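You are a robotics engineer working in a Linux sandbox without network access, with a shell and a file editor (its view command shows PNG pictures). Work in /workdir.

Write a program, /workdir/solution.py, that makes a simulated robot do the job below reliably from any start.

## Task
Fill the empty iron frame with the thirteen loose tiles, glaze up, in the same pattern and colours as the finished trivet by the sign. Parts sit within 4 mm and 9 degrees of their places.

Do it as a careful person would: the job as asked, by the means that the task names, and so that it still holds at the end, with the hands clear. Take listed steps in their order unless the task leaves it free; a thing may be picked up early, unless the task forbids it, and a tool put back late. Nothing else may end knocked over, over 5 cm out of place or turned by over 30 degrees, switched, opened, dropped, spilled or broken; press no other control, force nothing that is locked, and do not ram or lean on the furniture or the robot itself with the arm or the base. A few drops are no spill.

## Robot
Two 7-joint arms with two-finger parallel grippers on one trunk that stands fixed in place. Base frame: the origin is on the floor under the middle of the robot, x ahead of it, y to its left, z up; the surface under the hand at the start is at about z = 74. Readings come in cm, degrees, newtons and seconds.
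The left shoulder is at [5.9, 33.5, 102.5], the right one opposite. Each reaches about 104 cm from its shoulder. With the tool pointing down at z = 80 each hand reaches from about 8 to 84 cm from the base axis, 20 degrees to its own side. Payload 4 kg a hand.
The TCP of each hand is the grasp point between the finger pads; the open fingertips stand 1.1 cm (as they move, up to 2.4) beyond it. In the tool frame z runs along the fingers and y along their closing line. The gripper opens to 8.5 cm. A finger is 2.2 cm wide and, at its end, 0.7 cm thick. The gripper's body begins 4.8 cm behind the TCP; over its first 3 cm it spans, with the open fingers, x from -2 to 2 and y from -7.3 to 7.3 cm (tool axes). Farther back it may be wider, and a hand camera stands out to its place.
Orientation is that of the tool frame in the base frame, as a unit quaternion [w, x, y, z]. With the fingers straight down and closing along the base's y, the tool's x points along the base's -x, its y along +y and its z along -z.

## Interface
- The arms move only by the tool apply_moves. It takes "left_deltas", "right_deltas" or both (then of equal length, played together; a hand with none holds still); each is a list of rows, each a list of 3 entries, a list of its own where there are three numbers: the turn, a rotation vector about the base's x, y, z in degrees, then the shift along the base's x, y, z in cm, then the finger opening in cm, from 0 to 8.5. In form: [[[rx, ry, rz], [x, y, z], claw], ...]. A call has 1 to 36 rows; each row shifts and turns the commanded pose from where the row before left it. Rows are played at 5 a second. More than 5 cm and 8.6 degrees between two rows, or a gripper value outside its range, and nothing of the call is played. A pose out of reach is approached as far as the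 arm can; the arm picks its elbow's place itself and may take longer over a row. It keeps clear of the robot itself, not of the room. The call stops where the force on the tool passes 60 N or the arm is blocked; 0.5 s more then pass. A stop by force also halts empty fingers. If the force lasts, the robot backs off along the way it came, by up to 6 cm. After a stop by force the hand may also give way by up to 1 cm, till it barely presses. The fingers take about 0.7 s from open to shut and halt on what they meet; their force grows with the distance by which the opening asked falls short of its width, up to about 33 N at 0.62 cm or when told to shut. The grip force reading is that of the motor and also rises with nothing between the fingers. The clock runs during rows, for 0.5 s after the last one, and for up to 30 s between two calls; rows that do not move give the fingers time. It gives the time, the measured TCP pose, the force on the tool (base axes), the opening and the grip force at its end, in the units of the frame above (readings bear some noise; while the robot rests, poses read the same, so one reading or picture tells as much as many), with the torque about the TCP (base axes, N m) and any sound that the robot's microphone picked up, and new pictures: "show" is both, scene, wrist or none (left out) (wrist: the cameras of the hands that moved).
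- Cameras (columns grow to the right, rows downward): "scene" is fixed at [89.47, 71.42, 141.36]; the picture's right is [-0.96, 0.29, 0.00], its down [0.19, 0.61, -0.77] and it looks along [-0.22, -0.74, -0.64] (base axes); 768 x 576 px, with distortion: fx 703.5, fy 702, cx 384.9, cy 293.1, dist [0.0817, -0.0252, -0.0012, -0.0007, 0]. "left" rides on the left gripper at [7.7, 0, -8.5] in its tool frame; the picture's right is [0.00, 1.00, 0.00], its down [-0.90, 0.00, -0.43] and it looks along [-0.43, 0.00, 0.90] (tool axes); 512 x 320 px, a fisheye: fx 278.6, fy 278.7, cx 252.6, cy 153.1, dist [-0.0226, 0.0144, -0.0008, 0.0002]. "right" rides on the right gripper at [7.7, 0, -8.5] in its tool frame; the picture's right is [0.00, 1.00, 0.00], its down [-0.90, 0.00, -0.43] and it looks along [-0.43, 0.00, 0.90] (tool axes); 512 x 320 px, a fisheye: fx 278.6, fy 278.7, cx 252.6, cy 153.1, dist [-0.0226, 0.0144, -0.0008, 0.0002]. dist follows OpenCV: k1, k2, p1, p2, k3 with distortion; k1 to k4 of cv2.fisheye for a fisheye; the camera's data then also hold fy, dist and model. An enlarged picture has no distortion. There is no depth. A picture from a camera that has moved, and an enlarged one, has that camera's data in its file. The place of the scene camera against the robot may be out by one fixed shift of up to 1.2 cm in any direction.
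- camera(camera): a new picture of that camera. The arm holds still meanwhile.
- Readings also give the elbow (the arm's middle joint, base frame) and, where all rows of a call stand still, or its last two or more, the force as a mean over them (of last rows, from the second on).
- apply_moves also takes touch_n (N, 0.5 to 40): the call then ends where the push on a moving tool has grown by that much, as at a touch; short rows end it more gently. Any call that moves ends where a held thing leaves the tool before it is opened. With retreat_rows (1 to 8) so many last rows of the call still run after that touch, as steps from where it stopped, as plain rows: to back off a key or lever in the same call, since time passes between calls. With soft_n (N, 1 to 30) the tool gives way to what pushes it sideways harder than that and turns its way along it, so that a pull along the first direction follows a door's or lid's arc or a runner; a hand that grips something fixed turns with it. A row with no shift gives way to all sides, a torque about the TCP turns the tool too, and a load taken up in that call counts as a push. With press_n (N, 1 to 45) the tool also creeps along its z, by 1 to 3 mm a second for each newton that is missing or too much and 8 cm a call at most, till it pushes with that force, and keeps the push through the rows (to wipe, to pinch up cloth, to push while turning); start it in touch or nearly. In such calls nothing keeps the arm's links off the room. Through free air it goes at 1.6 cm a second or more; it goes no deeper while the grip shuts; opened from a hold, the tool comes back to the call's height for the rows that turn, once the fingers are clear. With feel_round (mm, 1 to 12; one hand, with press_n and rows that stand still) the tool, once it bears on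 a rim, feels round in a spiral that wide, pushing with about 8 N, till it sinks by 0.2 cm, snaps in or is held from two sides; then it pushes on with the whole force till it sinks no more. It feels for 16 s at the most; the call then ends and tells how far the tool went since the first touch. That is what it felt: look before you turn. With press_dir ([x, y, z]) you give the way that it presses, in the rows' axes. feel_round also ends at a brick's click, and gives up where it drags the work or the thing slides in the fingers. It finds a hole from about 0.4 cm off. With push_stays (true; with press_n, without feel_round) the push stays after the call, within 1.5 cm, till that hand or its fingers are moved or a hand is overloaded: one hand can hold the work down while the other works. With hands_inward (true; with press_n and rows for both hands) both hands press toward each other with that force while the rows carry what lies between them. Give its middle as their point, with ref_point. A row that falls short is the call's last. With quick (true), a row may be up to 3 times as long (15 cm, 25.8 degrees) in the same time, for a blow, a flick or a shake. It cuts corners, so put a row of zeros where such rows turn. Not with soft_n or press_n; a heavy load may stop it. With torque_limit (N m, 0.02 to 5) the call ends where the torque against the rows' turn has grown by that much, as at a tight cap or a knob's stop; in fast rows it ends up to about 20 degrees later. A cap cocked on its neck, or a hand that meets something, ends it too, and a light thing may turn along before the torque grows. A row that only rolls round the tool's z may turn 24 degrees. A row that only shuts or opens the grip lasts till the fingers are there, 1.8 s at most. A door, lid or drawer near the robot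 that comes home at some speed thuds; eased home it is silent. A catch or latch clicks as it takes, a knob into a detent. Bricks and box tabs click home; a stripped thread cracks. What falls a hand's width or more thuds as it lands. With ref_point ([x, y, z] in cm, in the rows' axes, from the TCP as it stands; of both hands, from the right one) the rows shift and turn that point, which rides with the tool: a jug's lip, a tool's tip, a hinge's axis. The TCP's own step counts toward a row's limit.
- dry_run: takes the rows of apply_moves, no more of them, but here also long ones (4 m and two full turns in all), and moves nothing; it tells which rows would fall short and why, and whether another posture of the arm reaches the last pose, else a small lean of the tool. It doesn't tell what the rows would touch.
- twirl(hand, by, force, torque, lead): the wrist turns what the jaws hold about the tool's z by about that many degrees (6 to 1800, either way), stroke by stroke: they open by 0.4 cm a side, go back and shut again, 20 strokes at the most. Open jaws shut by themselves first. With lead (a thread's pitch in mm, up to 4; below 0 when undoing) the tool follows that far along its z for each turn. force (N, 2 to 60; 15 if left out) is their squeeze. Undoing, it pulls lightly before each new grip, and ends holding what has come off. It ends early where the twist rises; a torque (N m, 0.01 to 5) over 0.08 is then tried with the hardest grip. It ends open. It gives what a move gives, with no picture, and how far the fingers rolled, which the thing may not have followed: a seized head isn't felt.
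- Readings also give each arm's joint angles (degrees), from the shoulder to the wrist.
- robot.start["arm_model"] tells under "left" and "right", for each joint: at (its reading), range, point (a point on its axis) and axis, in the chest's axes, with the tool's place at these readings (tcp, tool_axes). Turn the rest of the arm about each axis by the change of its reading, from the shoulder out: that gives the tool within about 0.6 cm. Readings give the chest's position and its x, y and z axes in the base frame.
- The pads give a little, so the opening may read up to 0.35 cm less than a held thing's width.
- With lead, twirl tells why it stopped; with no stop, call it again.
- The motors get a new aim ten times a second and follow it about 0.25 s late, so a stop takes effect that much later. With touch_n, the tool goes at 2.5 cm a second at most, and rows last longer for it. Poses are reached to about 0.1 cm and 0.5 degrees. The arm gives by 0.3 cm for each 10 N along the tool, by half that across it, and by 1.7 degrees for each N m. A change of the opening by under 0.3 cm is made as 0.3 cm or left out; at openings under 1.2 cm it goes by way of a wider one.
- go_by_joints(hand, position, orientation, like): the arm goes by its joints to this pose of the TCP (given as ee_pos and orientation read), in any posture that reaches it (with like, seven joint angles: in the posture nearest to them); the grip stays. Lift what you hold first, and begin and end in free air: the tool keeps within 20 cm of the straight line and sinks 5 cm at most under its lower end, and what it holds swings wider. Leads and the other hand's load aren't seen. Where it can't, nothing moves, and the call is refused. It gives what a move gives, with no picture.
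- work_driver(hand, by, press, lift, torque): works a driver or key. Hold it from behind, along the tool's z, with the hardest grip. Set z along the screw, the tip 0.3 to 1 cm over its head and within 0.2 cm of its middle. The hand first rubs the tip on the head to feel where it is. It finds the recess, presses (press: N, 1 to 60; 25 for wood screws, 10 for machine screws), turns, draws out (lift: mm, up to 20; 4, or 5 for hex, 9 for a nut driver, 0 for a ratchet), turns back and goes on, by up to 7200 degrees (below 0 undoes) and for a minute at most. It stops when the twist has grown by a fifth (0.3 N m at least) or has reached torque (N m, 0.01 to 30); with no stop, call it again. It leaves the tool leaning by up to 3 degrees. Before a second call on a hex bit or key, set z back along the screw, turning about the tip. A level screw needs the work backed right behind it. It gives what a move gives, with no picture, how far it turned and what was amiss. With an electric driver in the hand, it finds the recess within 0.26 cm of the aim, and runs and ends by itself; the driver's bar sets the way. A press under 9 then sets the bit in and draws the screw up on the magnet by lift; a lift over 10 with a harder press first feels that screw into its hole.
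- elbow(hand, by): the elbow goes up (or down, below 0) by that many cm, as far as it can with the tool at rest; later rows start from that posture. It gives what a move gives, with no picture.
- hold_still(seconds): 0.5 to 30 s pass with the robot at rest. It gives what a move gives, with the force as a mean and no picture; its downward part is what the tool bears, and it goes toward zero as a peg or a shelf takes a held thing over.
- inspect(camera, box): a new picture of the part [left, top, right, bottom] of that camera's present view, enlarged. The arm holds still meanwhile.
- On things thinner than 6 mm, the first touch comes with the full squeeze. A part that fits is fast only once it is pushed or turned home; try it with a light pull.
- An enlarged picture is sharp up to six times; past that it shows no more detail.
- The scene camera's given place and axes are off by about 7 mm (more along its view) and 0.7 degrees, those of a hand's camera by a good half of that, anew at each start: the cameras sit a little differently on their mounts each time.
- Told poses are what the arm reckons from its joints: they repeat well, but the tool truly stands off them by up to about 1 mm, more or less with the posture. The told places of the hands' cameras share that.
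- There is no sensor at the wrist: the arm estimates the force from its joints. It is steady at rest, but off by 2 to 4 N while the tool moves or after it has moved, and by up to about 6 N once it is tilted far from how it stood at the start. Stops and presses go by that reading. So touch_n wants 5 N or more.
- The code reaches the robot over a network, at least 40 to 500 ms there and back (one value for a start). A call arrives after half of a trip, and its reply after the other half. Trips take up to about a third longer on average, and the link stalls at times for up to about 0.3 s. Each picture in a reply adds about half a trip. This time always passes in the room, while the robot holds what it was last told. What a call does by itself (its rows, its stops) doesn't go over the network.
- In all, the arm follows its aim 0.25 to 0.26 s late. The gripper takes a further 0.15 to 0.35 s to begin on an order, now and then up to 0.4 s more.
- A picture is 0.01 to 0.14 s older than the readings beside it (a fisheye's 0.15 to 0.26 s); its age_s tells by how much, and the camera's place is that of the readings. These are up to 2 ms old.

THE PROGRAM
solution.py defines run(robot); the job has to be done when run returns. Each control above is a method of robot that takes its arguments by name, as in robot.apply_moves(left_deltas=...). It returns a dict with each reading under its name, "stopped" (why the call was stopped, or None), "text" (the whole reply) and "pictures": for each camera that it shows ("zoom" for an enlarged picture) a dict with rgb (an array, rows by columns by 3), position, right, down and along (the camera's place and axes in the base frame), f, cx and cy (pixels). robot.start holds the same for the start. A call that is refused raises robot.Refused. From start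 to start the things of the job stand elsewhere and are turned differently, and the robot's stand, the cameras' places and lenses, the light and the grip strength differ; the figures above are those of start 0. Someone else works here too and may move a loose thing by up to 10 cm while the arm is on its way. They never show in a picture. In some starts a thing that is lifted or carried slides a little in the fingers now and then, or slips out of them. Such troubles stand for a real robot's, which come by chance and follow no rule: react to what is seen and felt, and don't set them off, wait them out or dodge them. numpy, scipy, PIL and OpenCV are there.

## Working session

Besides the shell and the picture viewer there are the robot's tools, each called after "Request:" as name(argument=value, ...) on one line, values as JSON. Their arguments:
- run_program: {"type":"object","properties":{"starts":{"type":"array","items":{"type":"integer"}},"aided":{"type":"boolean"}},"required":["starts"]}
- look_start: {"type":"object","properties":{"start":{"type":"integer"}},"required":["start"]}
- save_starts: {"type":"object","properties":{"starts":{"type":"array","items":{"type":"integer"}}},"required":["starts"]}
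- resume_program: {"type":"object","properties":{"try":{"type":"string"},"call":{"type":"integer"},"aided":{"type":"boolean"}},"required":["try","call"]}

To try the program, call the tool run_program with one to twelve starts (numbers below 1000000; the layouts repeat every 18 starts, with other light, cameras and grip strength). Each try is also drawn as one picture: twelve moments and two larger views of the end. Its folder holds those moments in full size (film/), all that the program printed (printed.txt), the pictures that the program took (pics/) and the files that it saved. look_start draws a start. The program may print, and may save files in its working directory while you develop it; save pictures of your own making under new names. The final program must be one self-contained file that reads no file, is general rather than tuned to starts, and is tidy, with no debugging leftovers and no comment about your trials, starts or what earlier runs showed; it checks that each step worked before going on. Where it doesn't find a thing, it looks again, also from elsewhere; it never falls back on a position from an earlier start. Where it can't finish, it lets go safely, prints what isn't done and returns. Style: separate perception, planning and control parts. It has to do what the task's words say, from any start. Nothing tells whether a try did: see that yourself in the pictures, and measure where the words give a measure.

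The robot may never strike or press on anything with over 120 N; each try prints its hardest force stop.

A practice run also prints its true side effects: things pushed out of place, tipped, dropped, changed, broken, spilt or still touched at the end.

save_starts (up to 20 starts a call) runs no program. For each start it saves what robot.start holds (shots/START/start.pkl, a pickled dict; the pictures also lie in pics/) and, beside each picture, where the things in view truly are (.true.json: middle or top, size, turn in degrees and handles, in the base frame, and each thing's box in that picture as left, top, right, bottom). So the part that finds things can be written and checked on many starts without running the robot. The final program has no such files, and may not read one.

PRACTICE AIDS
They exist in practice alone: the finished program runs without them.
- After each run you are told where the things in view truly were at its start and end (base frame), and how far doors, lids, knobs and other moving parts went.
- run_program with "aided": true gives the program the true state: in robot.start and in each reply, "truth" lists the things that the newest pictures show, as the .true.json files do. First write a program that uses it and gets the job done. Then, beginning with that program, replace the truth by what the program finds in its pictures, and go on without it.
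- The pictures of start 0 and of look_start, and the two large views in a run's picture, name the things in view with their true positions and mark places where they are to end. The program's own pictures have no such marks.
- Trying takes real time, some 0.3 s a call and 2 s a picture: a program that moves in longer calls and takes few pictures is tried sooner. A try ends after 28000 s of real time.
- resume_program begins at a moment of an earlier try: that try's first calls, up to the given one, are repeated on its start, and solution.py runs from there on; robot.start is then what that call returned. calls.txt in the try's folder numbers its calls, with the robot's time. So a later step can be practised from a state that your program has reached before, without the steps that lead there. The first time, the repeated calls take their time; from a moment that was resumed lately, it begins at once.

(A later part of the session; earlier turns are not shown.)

View /workdir/tmp/m0.jpg

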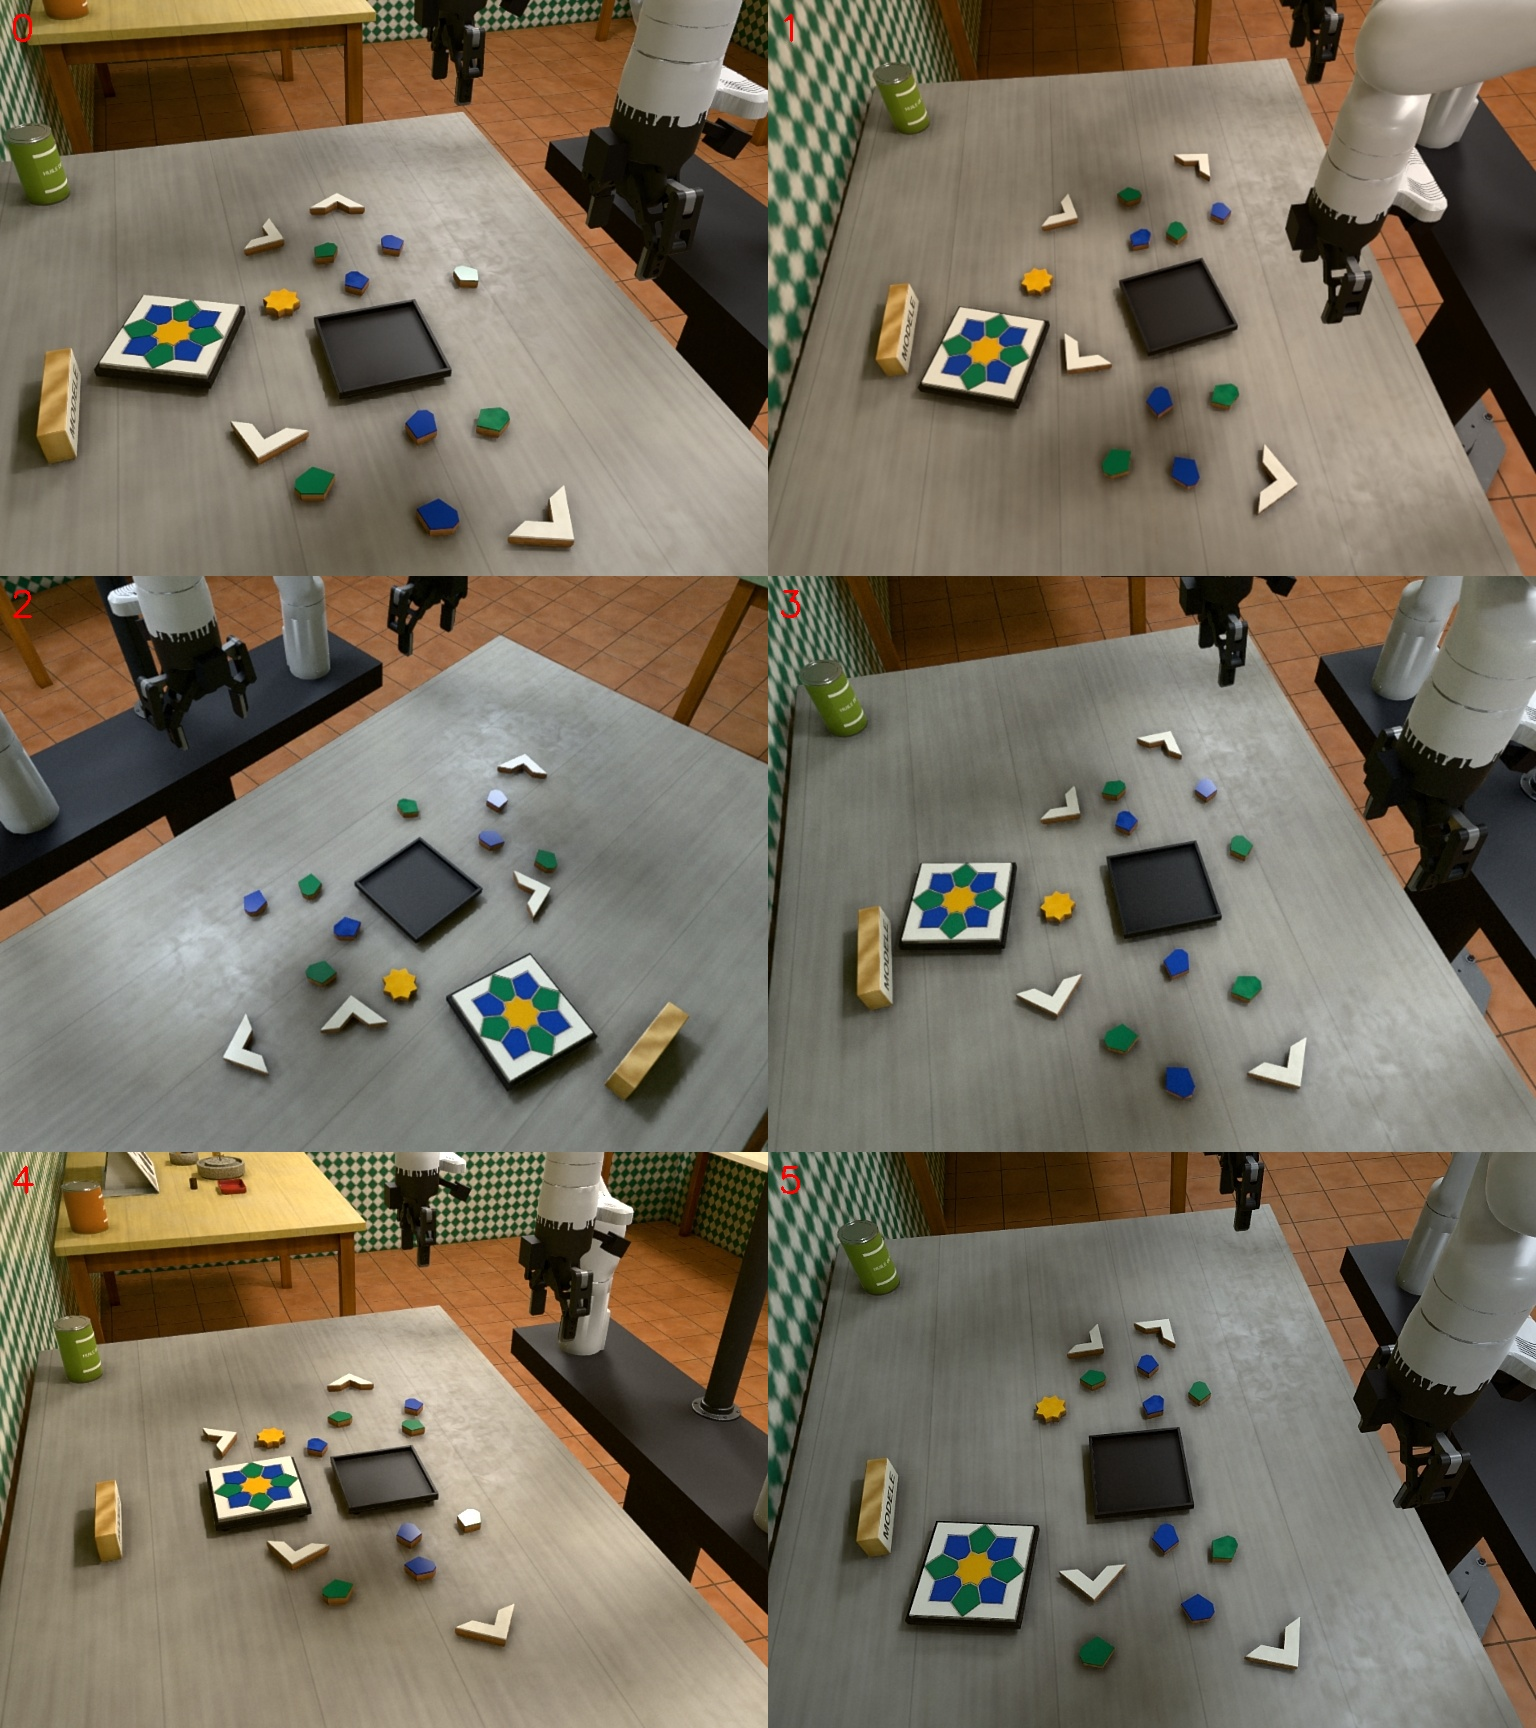

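View /workdir/tmp/m1.jpg

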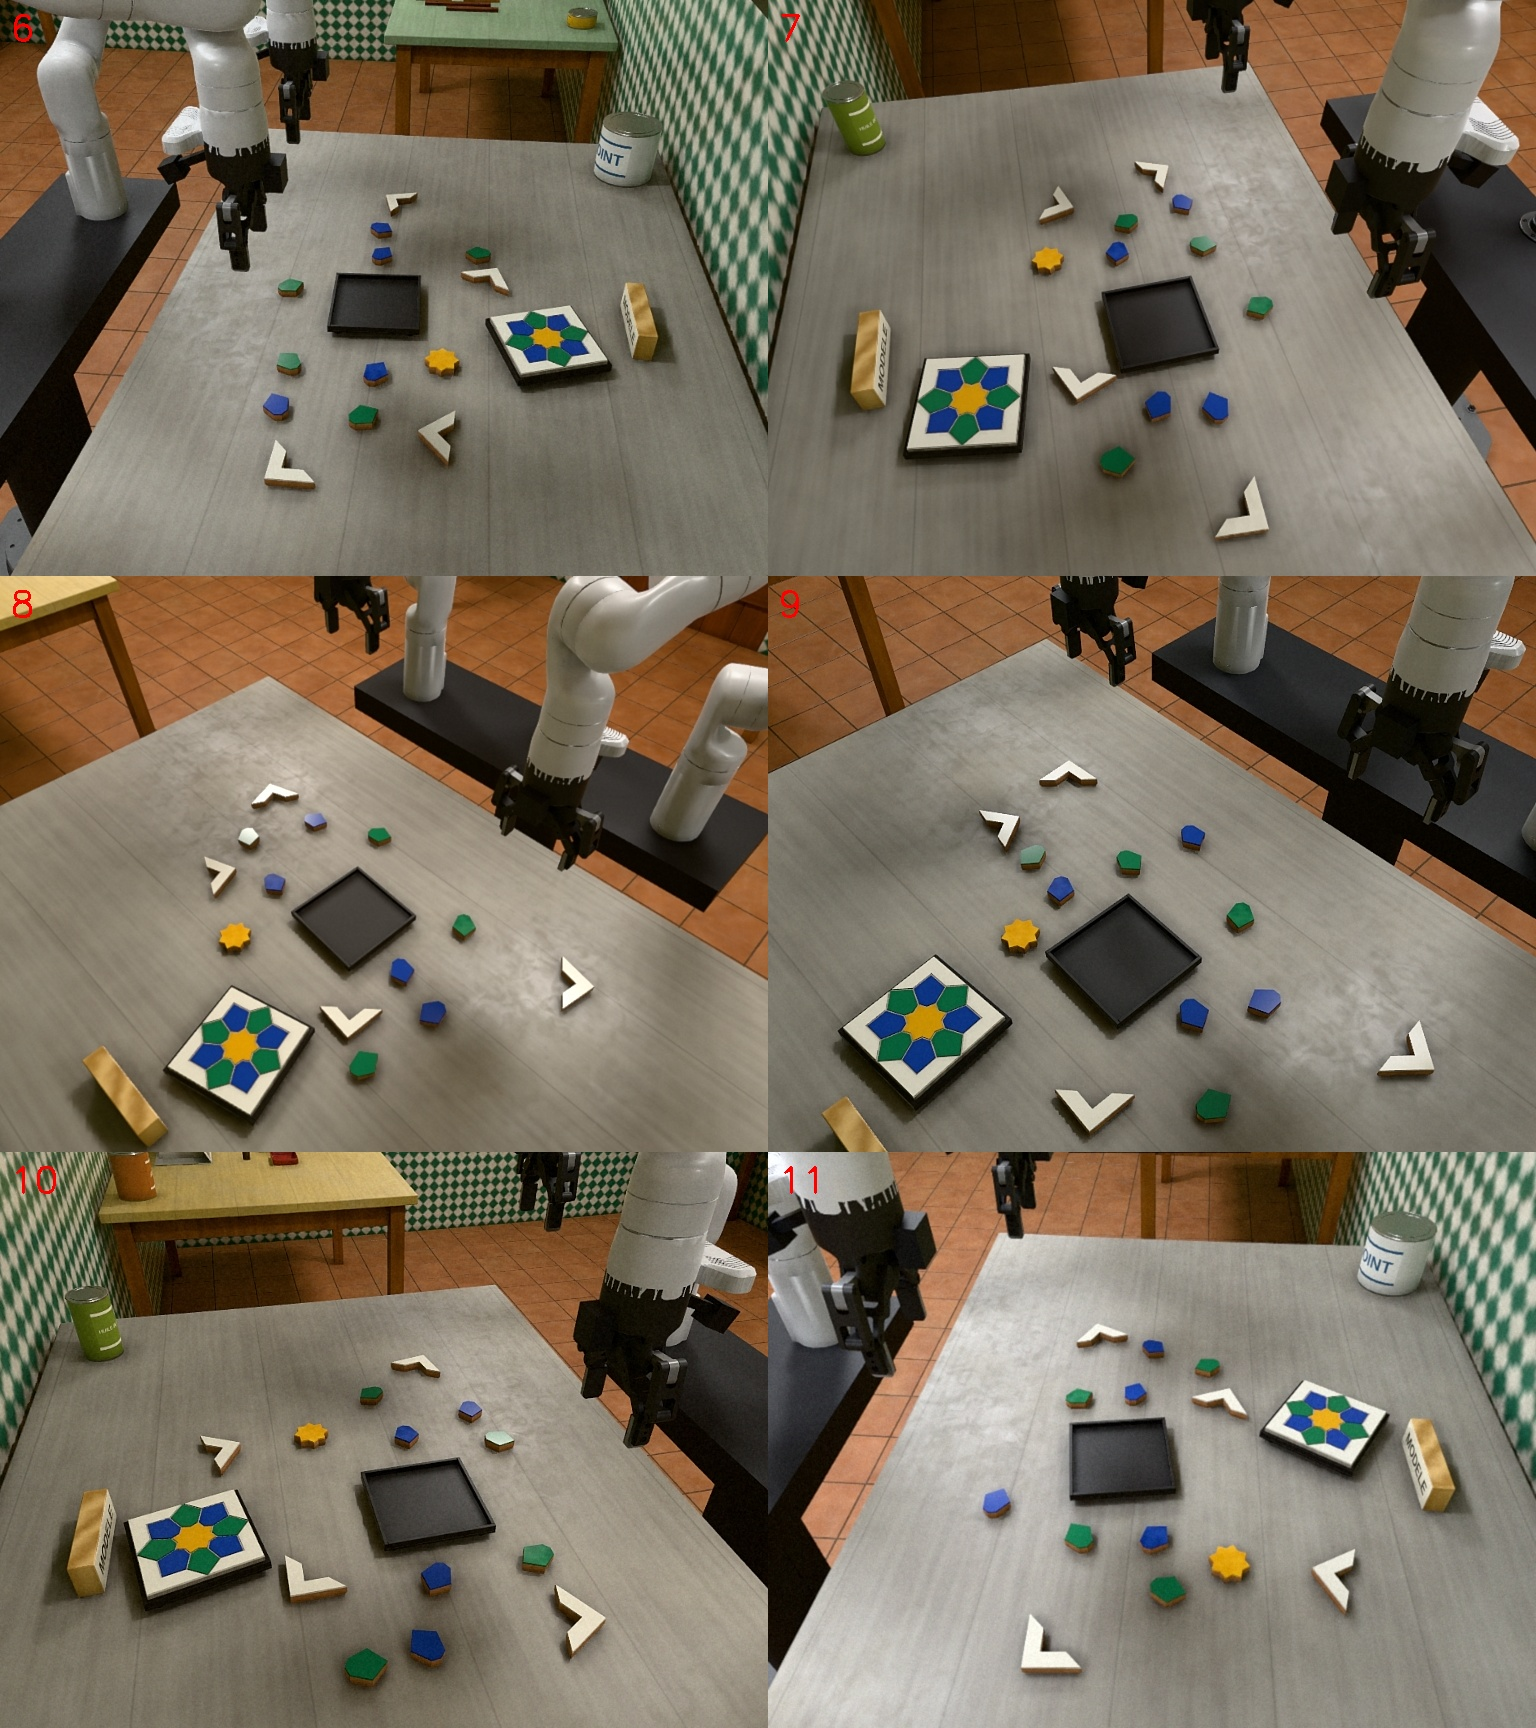

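View /workdir/tmp/m2.jpg

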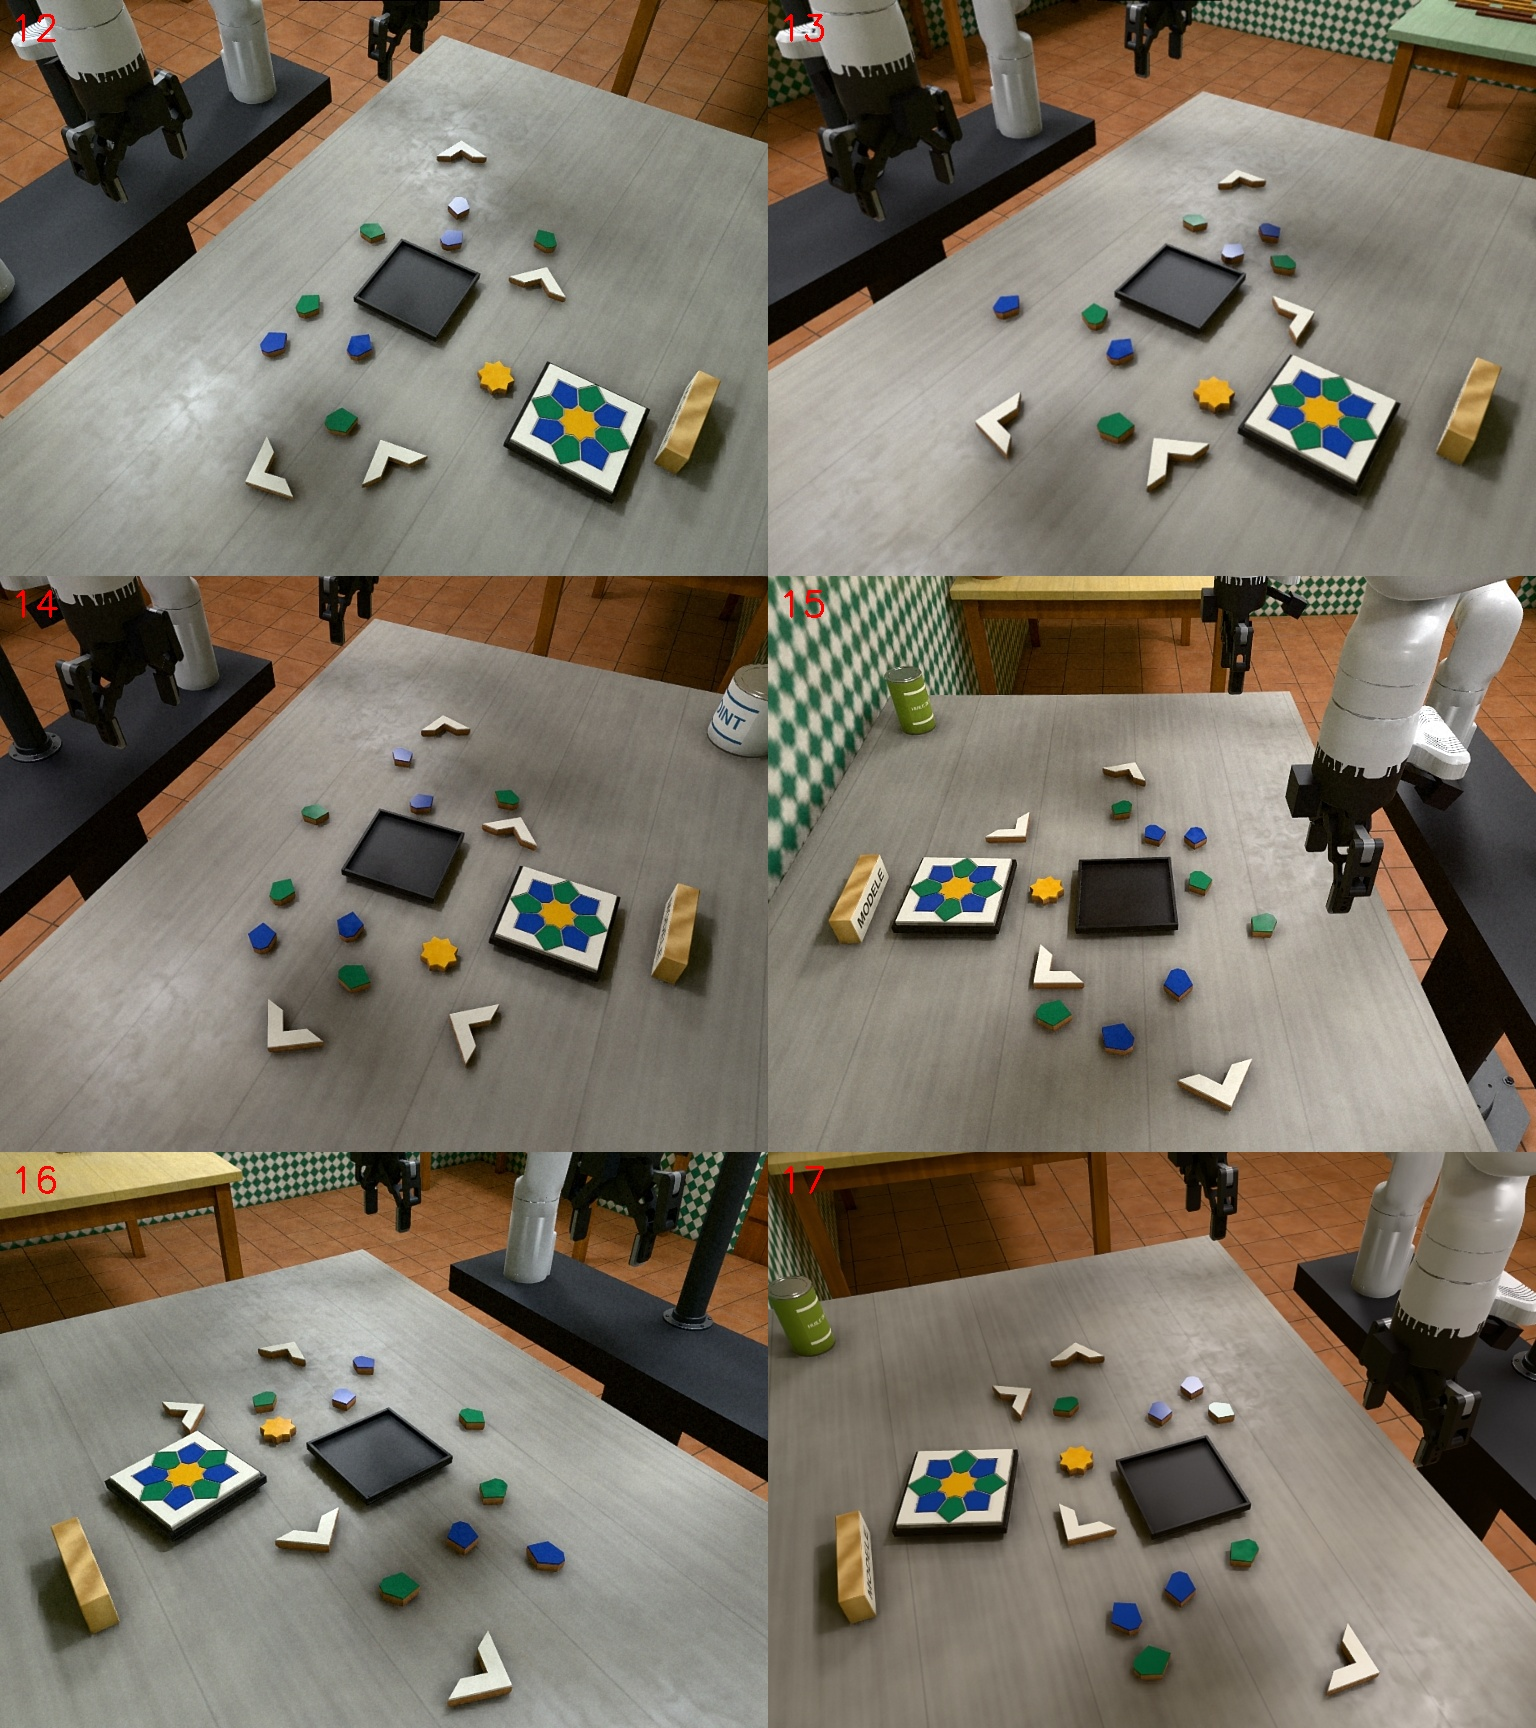

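```bash
cd /workdir; python3 -c "
import json,pickle,numpy as np
for i in range(18):
    t=json.load(open(f'shots/{i}/pics/000_scene.true.json'))['things']
    s=pickle.load(open(f'shots/{i}/start.pkl','rb'))
    print(i,len(t),'L',s['left_ee_pos'],'R',s['right_ee_pos'], 'cam',s['pictures']['scene']['position'], s['pictures']['left']['f'],s['pictures']['right']['f'])
    print('   ',' '.join(f\"{x['name'][:2]}({x['centre'][0]:.0f},{x['centre'][1]:.0f},{x['yaw']:.0f})\" for x in t))
    print('   ',{(x['name'][:3],tuple(x['size']),tuple(x['foot_top_z'])) for x in t if x['name'][:2] in('em','st','co')})
"
```

```text
0 14 L [48.9, 23.68, 101.81] R [51.88, -15.81, 102.53] cam [ 89.47  71.42 141.36] 278.6 278.6
    em(68,5,-90) st(79,-8,47) gr(58,21,13) gr(70,-19,39) gr(81,24,-173) gr(50,-7,116) bl(67,-10,97) bl(69,32,-33) bl(59,-18,103) bl(67,20,57) co(59,34,71) co(65,-31,-148) co(85,15,20) co(80,-26,101)
    {('cor', (6.8, 6.8, 1.6), (74.0, 75.6)), ('emp', (15.1, 15.1, 2.3), (74.0, 76.3)), ('sta', (5.0, 5.0, 1.6), (74.0, 75.6))}
1 14 L [50.11, 21.07, 99.17] R [43.39, -15.18, 105.47] cam [ 74.52  61.64 156.22] 278.6 278.6
    em(64,5,-77) st(87,-3,78) gr(60,22,24) gr(70,-22,-9) gr(76,30,-148) gr(62,-12,86) bl(69,-11,52) bl(67,33,-61) bl(53,-15,95) bl(69,22,76) co(57,35,117) co(56,-28,175) co(79,12,2) co(84,-20,103)
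    {('cor', (6.8, 6.8, 1.6), (74.0, 75.6)), ('emp', (15.1, 15.1, 2.3), (74.0, 76.3)), ('sta', (5.0, 5.0, 1.6), (74.0, 75.6))}
2 14 L [49.58, 22.31, 105.67] R [44.0, -13.36, 105.7] cam [104.93 -42.94 157.81] 278.6 278.6
    em(67,4,-94) st(77,-11,48) gr(53,16,6) gr(68,-18,43) gr(78,24,159) gr(54,-9,132) bl(64,-10,69) bl(64,29,-44) bl(50,-17,122) bl(69,21,23) co(62,39,76) co(70,-32,-154) co(80,15,12) co(77,-20,97)
    {('cor', (6.8, 6.8, 1.6), (74.0, 75.6)), ('emp', (15.1, 15.1, 2.3), (74.0, 76.3)), ('sta', (5.0, 5.0, 1.6), (74.0, 75.6))}
3 14 L [47.56, 26.12, 108.2] R [52.27, -14.95, 102.05] cam [ 81.16  58.14 157.41] 278.6 278.6
    em(65,4,-92) st(82,2,18) gr(58,23,7) gr(68,-19,15) gr(77,26,172) gr(50,-1,89) bl(67,-11,90) bl(71,33,-63) bl(52,-15,75) bl(67,17,54) co(58,33,60) co(57,-28,-178) co(85,15,49) co(78,-19,87)
    {('cor', (6.8, 6.8, 1.6), (74.0, 75.6)), ('emp', (15.1, 15.1, 2.3), (74.0, 76.3)), ('sta', (5.0, 5.0, 1.6), (74.0, 75.6))}
4 14 L [42.65, 17.21, 107.04] R [50.08, -21.02, 104.76] cam [ 93.85 107.89 153.38] 278.6 278.6
    em(64,5,-92) st(80,-13,44) gr(54,20,50) gr(66,-16,-13) gr(78,29,-171) gr(54,-10,141) bl(72,-8,99) bl(65,28,-22) bl(51,-17,93) bl(64,20,79) co(60,40,56) co(61,-28,-146) co(81,18,23) co(90,-15,150)
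    {('cor', (6.8, 6.8, 1.6), (74.0, 75.6)), ('emp', (15.1, 15.1, 2.3), (74.0, 76.3)), ('sta', (5.0, 5.0, 1.6), (74.0, 75.6))}
5 14 L [46.74, 27.71, 106.33] R [50.57, -19.88, 104.67] cam [ 75.42  58.32 158.02] 278.6 278.6
    em(69,5,-92) st(82,-11,45) gr(59,20,33) gr(74,-17,-1) gr(78,32,-177) gr(56,-10,79) bl(64,-9,54) bl(64,28,-23) bl(64,-18,86) bl(67,17,76) co(55,33,70) co(61,-26,180) co(78,20,42) co(75,-27,93)
    {('cor', (6.8, 6.8, 1.6), (74.0, 75.6)), ('emp', (15.1, 15.1, 2.3), (74.0, 76.3)), ('sta', (5.0, 5.0, 1.6), (74.0, 75.6))}
6 14 L [50.28, 20.57, 100.89] R [51.49, -17.22, 102.21] cam [ 77.13 -97.1  155.65] 278.6 278.6
    em(65,6,-87) st(77,-7,23) gr(49,10,28) gr(66,-20,33) gr(82,24,-180) gr(53,-10,138) bl(67,-11,64) bl(63,30,-25) bl(53,-19,120) bl(64,22,61) co(67,41,105) co(58,-29,180) co(83,15,17) co(79,-22,131)
    {('cor', (6.8, 6.8, 1.6), (74.0, 75.6)), ('emp', (15.1, 15.1, 2.3), (74.0, 76.3)), ('sta', (5.0, 5.0, 1.6), (74.0, 75.6))}
7 14 L [48.66, 24.29, 105.54] R [51.06, -18.57, 102.29] cam [ 79.6   62.83 152.81] 278.6 278.6
    em(66,7,-88) st(81,-11,24) gr(49,7,14) gr(67,-17,18) gr(76,28,173) gr(54,-8,157) bl(69,-10,74) bl(61,22,-82) bl(56,-19,107) bl(69,21,54) co(63,37,87) co(60,-28,158) co(78,13,24) co(80,-24,107)
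    {('cor', (6.8, 6.8, 1.6), (74.0, 75.6)), ('emp', (15.1, 15.1, 2.3), (74.0, 76.3)), ('sta', (5.0, 5.0, 1.6), (74.0, 75.6))}
8 14 L [51.54, 26.86, 99.07] R [42.29, -18.24, 107.96] cam [105.71  51.39 159.93] 278.6 278.6
    em(66,5,-93) st(82,-6,49) gr(54,20,41) gr(67,-23,58) gr(83,25,171) gr(49,-5,118) bl(70,-10,82) bl(70,26,-11) bl(55,-17,117) bl(68,18,61) co(52,37,78) co(57,-27,-162) co(78,17,-4) co(78,-20,110)
    {('cor', (6.8, 6.8, 1.6), (74.0, 75.6)), ('emp', (15.1, 15.1, 2.3), (74.0, 76.3)), ('sta', (5.0, 5.0, 1.6), (74.0, 75.6))}
9 14 L [48.65, 24.31, 106.94] R [48.79, -23.98, 98.44] cam [106.84  49.25 162.19] 278.6 278.6
    em(70,4,-91) st(78,-9,42) gr(53,10,34) gr(67,-19,8) gr(76,27,165) gr(57,-8,87) bl(68,-11,48) bl(61,22,-22) bl(47,-5,73) bl(69,17,73) co(54,38,48) co(53,-28,-176) co(85,16,-3) co(68,-28,124)
    {('cor', (6.8, 6.8, 1.6), (74.0, 75.6)), ('emp', (15.1, 15.1, 2.3), (74.0, 76.3)), ('sta', (5.0, 5.0, 1.6), (74.0, 75.6))}
10 14 L [49.86, 21.4, 98.53] R [42.55, -17.42, 106.09] cam [ 85.98  71.44 136.82] 278.6 278.6
    em(65,6,-89) st(78,-13,24) gr(54,19,20) gr(67,-23,27) gr(78,30,178) gr(50,-6,149) bl(64,-10,90) bl(71,29,-63) bl(51,-14,79) bl(67,20,52) co(55,29,121) co(57,-30,-168) co(82,16,0) co(94,-12,153)
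    {('cor', (6.8, 6.8, 1.6), (74.0, 75.6)), ('emp', (15.1, 15.1, 2.3), (74.0, 76.3)), ('sta', (5.0, 5.0, 1.6), (74.0, 75.6))}
11 14 L [47.46, 26.48, 101.81] R [44.3, -12.34, 107.79] cam [ 71.97 -62.77 144.67] 278.6 278.6
    em(63,4,-81) st(79,-14,10) gr(55,18,29) gr(72,-18,-12) gr(76,27,-153) gr(59,-11,127) bl(69,-10,50) bl(66,32,-34) bl(47,-6,74) bl(64,19,73) co(57,34,64) co(59,-26,-177) co(78,17,23) co(94,-15,120)
    {('cor', (6.8, 6.8, 1.6), (74.0, 75.6)), ('emp', (15.1, 15.1, 2.3), (74.0, 76.3)), ('sta', (5.0, 5.0, 1.6), (74.0, 75.6))}
12 14 L [48.04, 25.38, 100.3] R [41.81, -19.35, 107.05] cam [ 97.58 -51.76 156.97] 278.6 278.6
    em(65,5,-88) st(83,-2,40) gr(51,12,14) gr(68,-21,44) gr(77,27,147) gr(52,-7,81) bl(63,-9,87) bl(61,26,-68) bl(52,-16,76) bl(64,18,71) co(55,38,76) co(66,-31,-164) co(81,16,51) co(79,-23,103)
    {('cor', (6.8, 6.8, 1.6), (74.0, 75.6)), ('emp', (15.1, 15.1, 2.3), (74.0, 76.3)), ('sta', (5.0, 5.0, 1.6), (74.0, 75.6))}
13 14 L [49.55, 22.38, 102.29] R [48.33, -24.71, 102.07] cam [103.11 -59.44 139.55] 278.6 278.6
    em(65,6,-88) st(80,-10,54) gr(57,23,11) gr(73,-22,34) gr(76,21,174) gr(58,-7,132) bl(66,-10,89) bl(70,28,-26) bl(46,-13,87) bl(67,19,86) co(58,39,87) co(62,-28,169) co(82,9,2) co(82,-22,118)
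    {('cor', (6.8, 6.8, 1.6), (74.0, 75.6)), ('emp', (15.1, 15.1, 2.3), (74.0, 76.3)), ('sta', (5.0, 5.0, 1.6), (74.0, 75.6))}
14 14 L [49.3, 22.84, 100.47] R [43.13, -15.98, 105.73] cam [ 91.82 -58.3  147.05] 278.6 278.6
    em(68,4,-87) st(80,-12,15) gr(50,6,21) gr(71,-20,2) gr(78,24,167) gr(54,-11,88) bl(66,-13,105) bl(57,26,-35) bl(56,-20,117) bl(65,16,56) co(62,37,73) co(67,-29,-148) co(81,15,39) co(89,-20,128)
    {('cor', (6.8, 6.8, 1.6), (74.0, 75.6)), ('emp', (15.1, 15.1, 2.3), (74.0, 76.3)), ('sta', (5.0, 5.0, 1.6), (74.0, 75.6))}
15 14 L [47.36, 26.68, 100.1] R [51.05, -18.6, 100.4] cam [ 66.15  71.54 142.69] 278.6 278.6
    em(68,5,-89) st(81,3,15) gr(48,12,41) gr(69,-18,57) gr(78,26,172) gr(56,2,106) bl(56,-9,82) bl(70,30,-35) bl(63,-10,108) bl(61,22,88) co(58,35,60) co(68,-28,-164) co(78,18,-2) co(89,-13,90)
    {('cor', (6.8, 6.8, 1.6), (74.0, 75.6)), ('emp', (15.1, 15.1, 2.3), (74.0, 76.3)), ('sta', (5.0, 5.0, 1.6), (74.0, 75.6))}
16 14 L [43.01, 16.23, 105.46] R [50.21, -20.75, 99.22] cam [107.31  67.42 136.21] 278.6 278.6
    em(67,4,-86) st(77,-10,37) gr(58,19,16) gr(75,-18,29) gr(78,26,147) gr(50,4,103) bl(64,-12,72) bl(61,31,-61) bl(56,-19,100) bl(67,23,59) co(78,38,71) co(67,-29,169) co(83,11,50) co(89,-21,141)
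    {('cor', (6.8, 6.8, 1.6), (74.0, 75.6)), ('emp', (15.1, 15.1, 2.3), (74.0, 76.3)), ('sta', (5.0, 5.0, 1.6), (74.0, 75.6))}
17 14 L [47.66, 26.06, 100.35] R [51.19, -18.24, 103.62] cam [ 89.48  65.11 148.99] 278.6 278.6
    em(63,6,-89) st(76,-5,31) gr(60,19,19) gr(75,-18,16) gr(77,30,-175) gr(51,-7,129) bl(61,-11,77) bl(78,23,-68) bl(53,-15,65) bl(70,22,71) co(56,37,90) co(70,-29,-146) co(78,7,-3) co(84,-22,153)
    {('cor', (6.8, 6.8, 1.6), (74.0, 75.6)), ('emp', (15.1, 15.1, 2.3), (74.0, 76.3)), ('sta', (5.0, 5.0, 1.6), (74.0, 75.6))}
```

```bash
cd /workdir; cat > solution.py <<'EOF'
import numpy as np, pickle, cv2
from scipy.spatial.transform import Rotation as Rot

def rot_of(q): return Rot.from_quat([q[1],q[2],q[3],q[0]])
def down(yaw, pitch=0): return Rot.from_euler('z',yaw,degrees=True)*Rot.from_euler('y',180+pitch,degrees=True)

class R:
    def __init__(s, robot):
        s.r=robot; s.last=robot.start; s.n=0
    def move(s, hand, pos, rot, claw, **kw):
        p0=np.array(s.last[hand+'_ee_pos']); r0=rot_of(s.last[hand+'_orientation'])
        d=np.array(pos)-p0; rv=(rot*r0.inv()).as_rotvec(degrees=True)
        n=int(max(1,np.ceil(np.linalg.norm(d)/4),np.ceil(np.linalg.norm(rv)/8)))
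        rows=[[list(rv/n),list(d/n),claw]]*n
        s.last=s.r.apply_moves(**{hand+'_deltas':rows},**kw)
        print(s.last['text'])
    def zoom(s, cam, box):
        r=s.r.inspect(camera=cam, box=box)
        print(r['text']); p=r['pictures']
        for k,v in p.items(): print(k,{a:(b if a!='rgb' else b.shape) for a,b in v.items()})
        pickle.dump(p,open(f'z{s.n}.pkl','wb')); s.n+=1

def run(robot):
    r=R(robot)
    r.zoom('scene',[80,270,260,405])
    r.zoom('scene',[300,280,470,408])
    r.move('left',[55,35,100],down(0),8.5)
    r.move('right',[68,0,92],down(0),8.5,show='wrist')
    r.zoom('right',[156,40,416,260])
    r.move('right',[85,2,88],down(0,-10),8.5,show='wrist')
    r.zoom('right',[126,0,386,260])
    r.move('right',[67.4,-10,82],down(0),8.5,show='wrist')
    r.zoom('right',[186,100,326,240])
    r.zoom('right',[0,0,512,320])
    r.move('right',[67.4,-10,82],down(0),4.0,show='wrist')
    r.move('right',[67.4,-10,82],down(0),0,show='both')
EOF
```

```text
(no output)
```

Request:
run_program(starts=[0], aided=true)

```text
start 0: the program ran to its end; ended at 11 s after 12 calls; force stops 0; side effects: none; picture: runs/002_start0/film.png
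truly, at the start (base frame, cm): empty iron frame middle [68.0, 5.0, 75.1], turned -90.0 degrees; star tile middle [79.1, -8.4, 74.8], turned 47.0 degrees; green petal tile middle [58.4, 21.1, 74.8], turned 13.0 degrees; green petal tile middle [70.1, -18.9, 74.8], turned 39.0 degrees; green petal tile middle [81.1, 24.0, 74.8], turned -173.0 degrees; green petal tile middle [50.4, -6.9, 74.8], turned 116.0 degrees; blue petal tile middle [67.4, -10.0, 74.8], turned 97.0 degrees; blue petal tile middle [69.4, 31.8, 74.8], turned -33.0 degrees; blue petal tile middle [59.1, -18.1, 74.8], turned 103.0 degrees; blue petal tile middle [66.9, 19.5, 74.8], turned 57.0 degrees; corner tile middle [58.9, 34.1, 74.8], turned 71.0 degrees; corner tile middle [65.3, -30.9, 74.8], turned -148.0 degrees; corner tile middle [84.7, 14.8, 74.8], turned 20.0 degrees; corner tile middle [79.9, -26.5, 74.8], turned 101.0 degrees
truly, at the end (base frame, cm): empty iron frame middle [68.0, 5.0, 75.1], turned -90.0 degrees; star tile middle [79.1, -8.4, 74.8], turned 47.0 degrees; green petal tile middle [58.4, 21.1, 74.8], turned 13.0 degrees; green petal tile middle [70.1, -18.9, 74.8], turned 39.0 degrees; green petal tile middle [81.1, 24.0, 74.8], turned -173.0 degrees; green petal tile middle [50.4, -6.9, 74.8], turned 116.0 degrees; blue petal tile middle [67.4, -10.0, 74.8], turned 97.0 degrees; blue petal tile middle [69.4, 31.8, 74.8], turned -33.0 degrees; blue petal tile middle [59.1, -18.1, 74.8], turned 103.0 degrees; blue petal tile middle [66.9, 19.5, 74.8], turned 57.0 degrees; corner tile middle [58.9, 34.1, 74.8], turned 71.0 degrees; corner tile middle [65.3, -30.9, 74.8], turned -148.0 degrees; corner tile middle [84.7, 14.8, 74.8], turned 20.0 degrees; corner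 tile middle [79.9, -26.5, 74.8], turned 101.0 degrees; finished trivet middle [94.5, -3.7, 75.5], turned -115.0 degrees; model sign middle [108.0, 5.0, 76.5], turned -90.0 degrees
.4, 0.1, 0.0]
right_wrist_torque: [-0.13, 0.09, -0.06]
right_width: 8.53
right_grip_force: 0.1
right_joint angles: [10.8, 62.0, -26.9, 50.7, 24.7, 71.8, 147.5]
right_elbow: [42.49, -26.7, 122.51]
right joints allow a turn about the tool's z of: [360.0, -30.0]
chest position: [0.01, -0.01, 102.48]
chest axes: [[1.0, -0.0001, 0.0], [0.0001, 1.0, 0.0], [0.0, 0.0, 1.0]]
3.45 times; it has an f, cx and cy of its own
zoom {'position': array([ 59.82, -10.  ,  90.52]), 'right': array([0.0018, 1.    , 0.0011]), 'down': array([ 0.903 , -0.0021,  0.4297]), 'along': array([ 4.297e-01,  2.000e-04, -9.030e-01]), 'f': 960.1, 'cx': 242.7, 'cy': 191.7, 'age_s': 0.171, 'rgb': (512, 512, 3)}
0.55 times; it has an f, cx and cy of its own
zoom {'position': array([59.82, -9.99, 90.51]), 'right': array([1.8e-03, 1.0e+00, 8.0e-04]), 'down': array([ 0.903 , -0.002 ,  0.4296]), 'along': array([ 0.4296,  0.    , -0.903 ]), 'f': 153.7, 'cx': 248.4, 'cy': 245.8, 'age_s': 0.159, 'rgb': (512, 512, 3)}
clock: 9.8
left_ee_pos: [55.01, 35.0, 100.0]
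left_orientation: [0.0, 0.0, 1.0, 0.0]
left_wrist_force: [1.6, -0.1, -0.5]
left_wrist_torque: [0.11, 0.08, -0.03]
left_width: 8.53
left_grip_force: 0.2
left_joint angles: [-24.5, 31.6, -37.3, 79.1, 19.1, 75.7, 166.7]
left_elbow: [25.5, 42.6, 138.5]
right_ee_pos: [67.37, -9.9, 81.96]
right_orientation: [-0.001, 0.001, 1.0, 0.0]
right_wrist_force: [0.3, -0.4, 1.3]
right_wrist_torque: [-0.06, 0.06, 0.04]
right_width: 4.0
right_grip_force: 0.1
right_joint angles: [11.0, 62.1, -26.8, 50.5, 24.7, 72.0, 147.4]
right_elbow: [42.5, -26.53, 122.39]
right joints allow a turn about the tool's z of: [360.0, -30.0]
chest position: [0.01, -0.01, 102.48]
chest axes: [[1.0, 0.0, 0.0], [0.0, 1.0, 0.0], [0.0, 0.0, 1.0]]
clock: 11.3
left_ee_pos: [55.0, 35.0, 100.0]
left_orientation: [0.0, 0.0, 1.0, 0.0]
left_wrist_force: [1.5, -0.1, -0.4]
left_wrist_torque: [0.11, 0.05, -0.02]
left_width: 8.53
left_grip_force: 0.2
left_joint angles: [-24.5, 31.6, -37.3, 79.1, 19.1, 75.7, 166.7]
left_elbow: [25.5, 42.6, 138.5]
right_ee_pos: [67.4, -10.02, 82.1]
right_orientation: [-0.001, 0.001, 1.0, 0.0]
right_wrist_force: [0.4, -0.7, -0.1]
right_wrist_torque: [0.01, 0.07, -0.02]
right_width: 0.0
right_grip_force: 24.5
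right_joint angles: [10.9, 62.0, -26.9, 50.5, 24.7, 72.1, 147.5]
right_elbow: [42.5, -26.62, 122.49]
right joints allow a turn about the tool's z of: [360.0, -30.0]
chest position: [0.01, -0.01, 102.48]
chest axes: [[1.0, 0.0, 0.0], [0.0, 1.0, 0.0], [0.0, 0.0, 1.0]]
```

```bash
cd /workdir; ls -R runs/002_start0 | head -60; cat runs/002_start0/calls.txt; grep -v -E "^(left_|right_|chest)" runs/002_start0/printed.txt | cut -c1-400 | head -50
```

```text
runs/002_start0:
calls.txt
film
film.png
pics
printed.txt
solution.py
z0.pkl
z1.pkl
z2.pkl
z3.pkl
z4.pkl
z5.pkl

runs/002_start0/film:
00_0s.png
01_0s.png
02_6s.png
03_6s.png
04_6s.png
05_6s.png
06_11s.png
07_11s.png
08_11s.png
09_11s.png
10_11s.png
11_11s.png

runs/002_start0/pics:
000_left.json
000_left.png
000_right.json
000_right.png
000_scene.json
000_scene.png
001_zoom.json
001_zoom.png
002_zoom.json
002_zoom.png
004_right.json
004_right.png
005_zoom.json
005_zoom.png
006_right.json
006_right.png
008_zoom.json
008_zoom.png
009_right.json
009_right.png
010_zoom.json
010_zoom.png
011_zoom.json
011_zoom.png
012_right.json
012_right.png
013_right.json
013_right.png
013_scene.json
013_scene.png
1 0.2 s inspect
2 0.4 s inspect
3 1.9 s apply_moves
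4 4.2 s apply_moves
5 4.4 s inspect
6 5.7 s apply_moves
7 5.9 s inspect
8 8.0 s apply_moves
9 8.2 s inspect
10 8.4 s inspect
11 9.8 s apply_moves
12 11.3 s apply_moves
4.27 times; it has an f, cx and cy of its own
zoom {'position': array([ 89.47,  71.42, 141.36]), 'right': array([-0.9567,  0.291 ,  0.    ]), 'down': array([ 0.1851,  0.6086, -0.7716]), 'along': array([-0.2245, -0.7382, -0.6361]), 'f': 3007.4, 'cx': 1291.7, 'cy': 98.5, 'age_s': 0.096, 'rgb': (576, 768, 3)}
4.50 times; it has an f, cx and cy of its own
zoom {'position': array([ 89.47,  71.42, 141.36]), 'right': array([-0.9567,  0.291 ,  0.    ]), 'down': array([ 0.1851,  0.6086, -0.7716]), 'along': array([-0.2245, -0.7382, -0.6361]), 'f': 3163.3, 'cx': 383.3, 'cy': 58.9, 'age_s': 0.06, 'rgb': (576, 768, 3)}
clock: 1.9
left joints allow a turn about the tool's z of: [40.0, -360.0]
clock: 4.2
right joints allow a turn about the tool's z of: [320.0, -20.0]
1.66 times; it has an f, cx and cy of its own
zoom {'position': array([ 6.0390e+01, -4.0000e-02,  1.0043e+02]), 'right': array([-8.e-04,  1.e+00, -1.e-04]), 'down': array([9.038e-01, 7.000e-04, 4.279e-01]), 'along': array([ 4.279e-01,  2.000e-04, -9.038e-01]), 'f': 462.9, 'cx': 178.7, 'cy': 263.0, 'age_s': 0.163, 'rgb': (512, 512, 3)}
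clock: 5.7
right hand out of reach, approached as far as the arm can: row 1 (row 1: joint 4 at its end (1 is at the shoulder); short by 2.5 cm and 1.0 degrees)
right joints allow a turn about the tool's z of: [320.0, -20.0]
1.60 times; it has an f, cx and cy of its own
zoom {'position': array([ 6.1250e+01, -2.0000e-02,  1.0006e+02]), 'right': array([-4.0e-04,  1.0e+00,  3.5e-03]), 'down': array([ 0.8961, -0.0013,  0.4438]), 'along': array([ 0.4438,  0.0033, -0.8961]), 'f': 444.9, 'cx': 247.8, 'cy': 308.5, 'age_s': 0.159, 'rgb': (512, 512, 3)}
clock: 8.0
right joints allow a turn about the tool's z of: [360.0, -30.0]
3.45 times; it has an f, cx and cy of its own
zoom {'position': array([ 59.82, -10.  ,  90.52]), 'right': array([0.0018, 1.    , 0.0011]), 'down': array([ 0.903 , -0.0021,  0.4297]), 'along': array([ 4.297e-01,  2.000e-04, -9.030e-01]), 'f': 960.1, 'cx': 242.7, 'cy': 191.7, 'age_s': 0.171, 'rgb': (512, 512, 3)}
0.55 times; it has an f, cx and cy of its own
zoom {'position': array([59.82, -9.99, 90.51]), 'right': array([1.8e-03, 1.0e+00, 8.0e-04]), 'down': array([ 0.903 , -0.002 ,  0.4296]), 'along': array([ 0.4296,  0.    , -0.903 ]), 'f': 153.7, 'cx': 248.4, 'cy': 245.8, 'age_s': 0.159, 'rgb': (512, 512, 3)}
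clock: 9.8
right joints allow a turn about the tool's z of: [360.0, -30.0]
clock: 11.3
right joints allow a turn about the tool's z of: [360.0, -30.0]
```

```bash
cd /workdir; cat > mont.py <<'EOF'
import sys,cv2,numpy as np
def mont(files,out,cols=2,w=None):
    ims=[cv2.imread(f) if isinstance(f,str) else f for f in files]
    if w: ims=[cv2.resize(i,(w,int(i.shape[0]*w/i.shape[1])),interpolation=cv2.INTER_AREA if w<i.shape[1] else cv2.INTER_CUBIC) for i in ims]
    H=max(i.shape[0] for i in ims);W=max(i.shape[1] for i in ims)
    rows=(len(ims)+cols-1)//cols
    m=np.zeros((rows*H,cols*W,3),np.uint8)
    for k,i in enumerate(ims):
        r,c=divmod(k,cols); m[r*H:r*H+i.shape[0],c*W:c*W+i.shape[1]]=i
        if isinstance(files[k],str): cv2.putText(m,files[k].split('/')[-1],(c*W+4,r*H+14),0,0.45,(0,0,255),1)
    cv2.imwrite(out,m)
if __name__=='__main__':
    mont(sys.argv[4:],sys.argv[1],int(sys.argv[2]),int(sys.argv[3]) or None)
EOF
cd runs/002_start0/pics; python3 /workdir/mont.py /workdir/tmp/a.png 2 0 001_zoom.png 002_zoom.png; python3 /workdir/mont.py /workdir/tmp/b.png 3 0 005_zoom.png 010_zoom.png 011_zoom.png 009_right.png 012_right.png 013_right.png
```

```text
(no output)
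```

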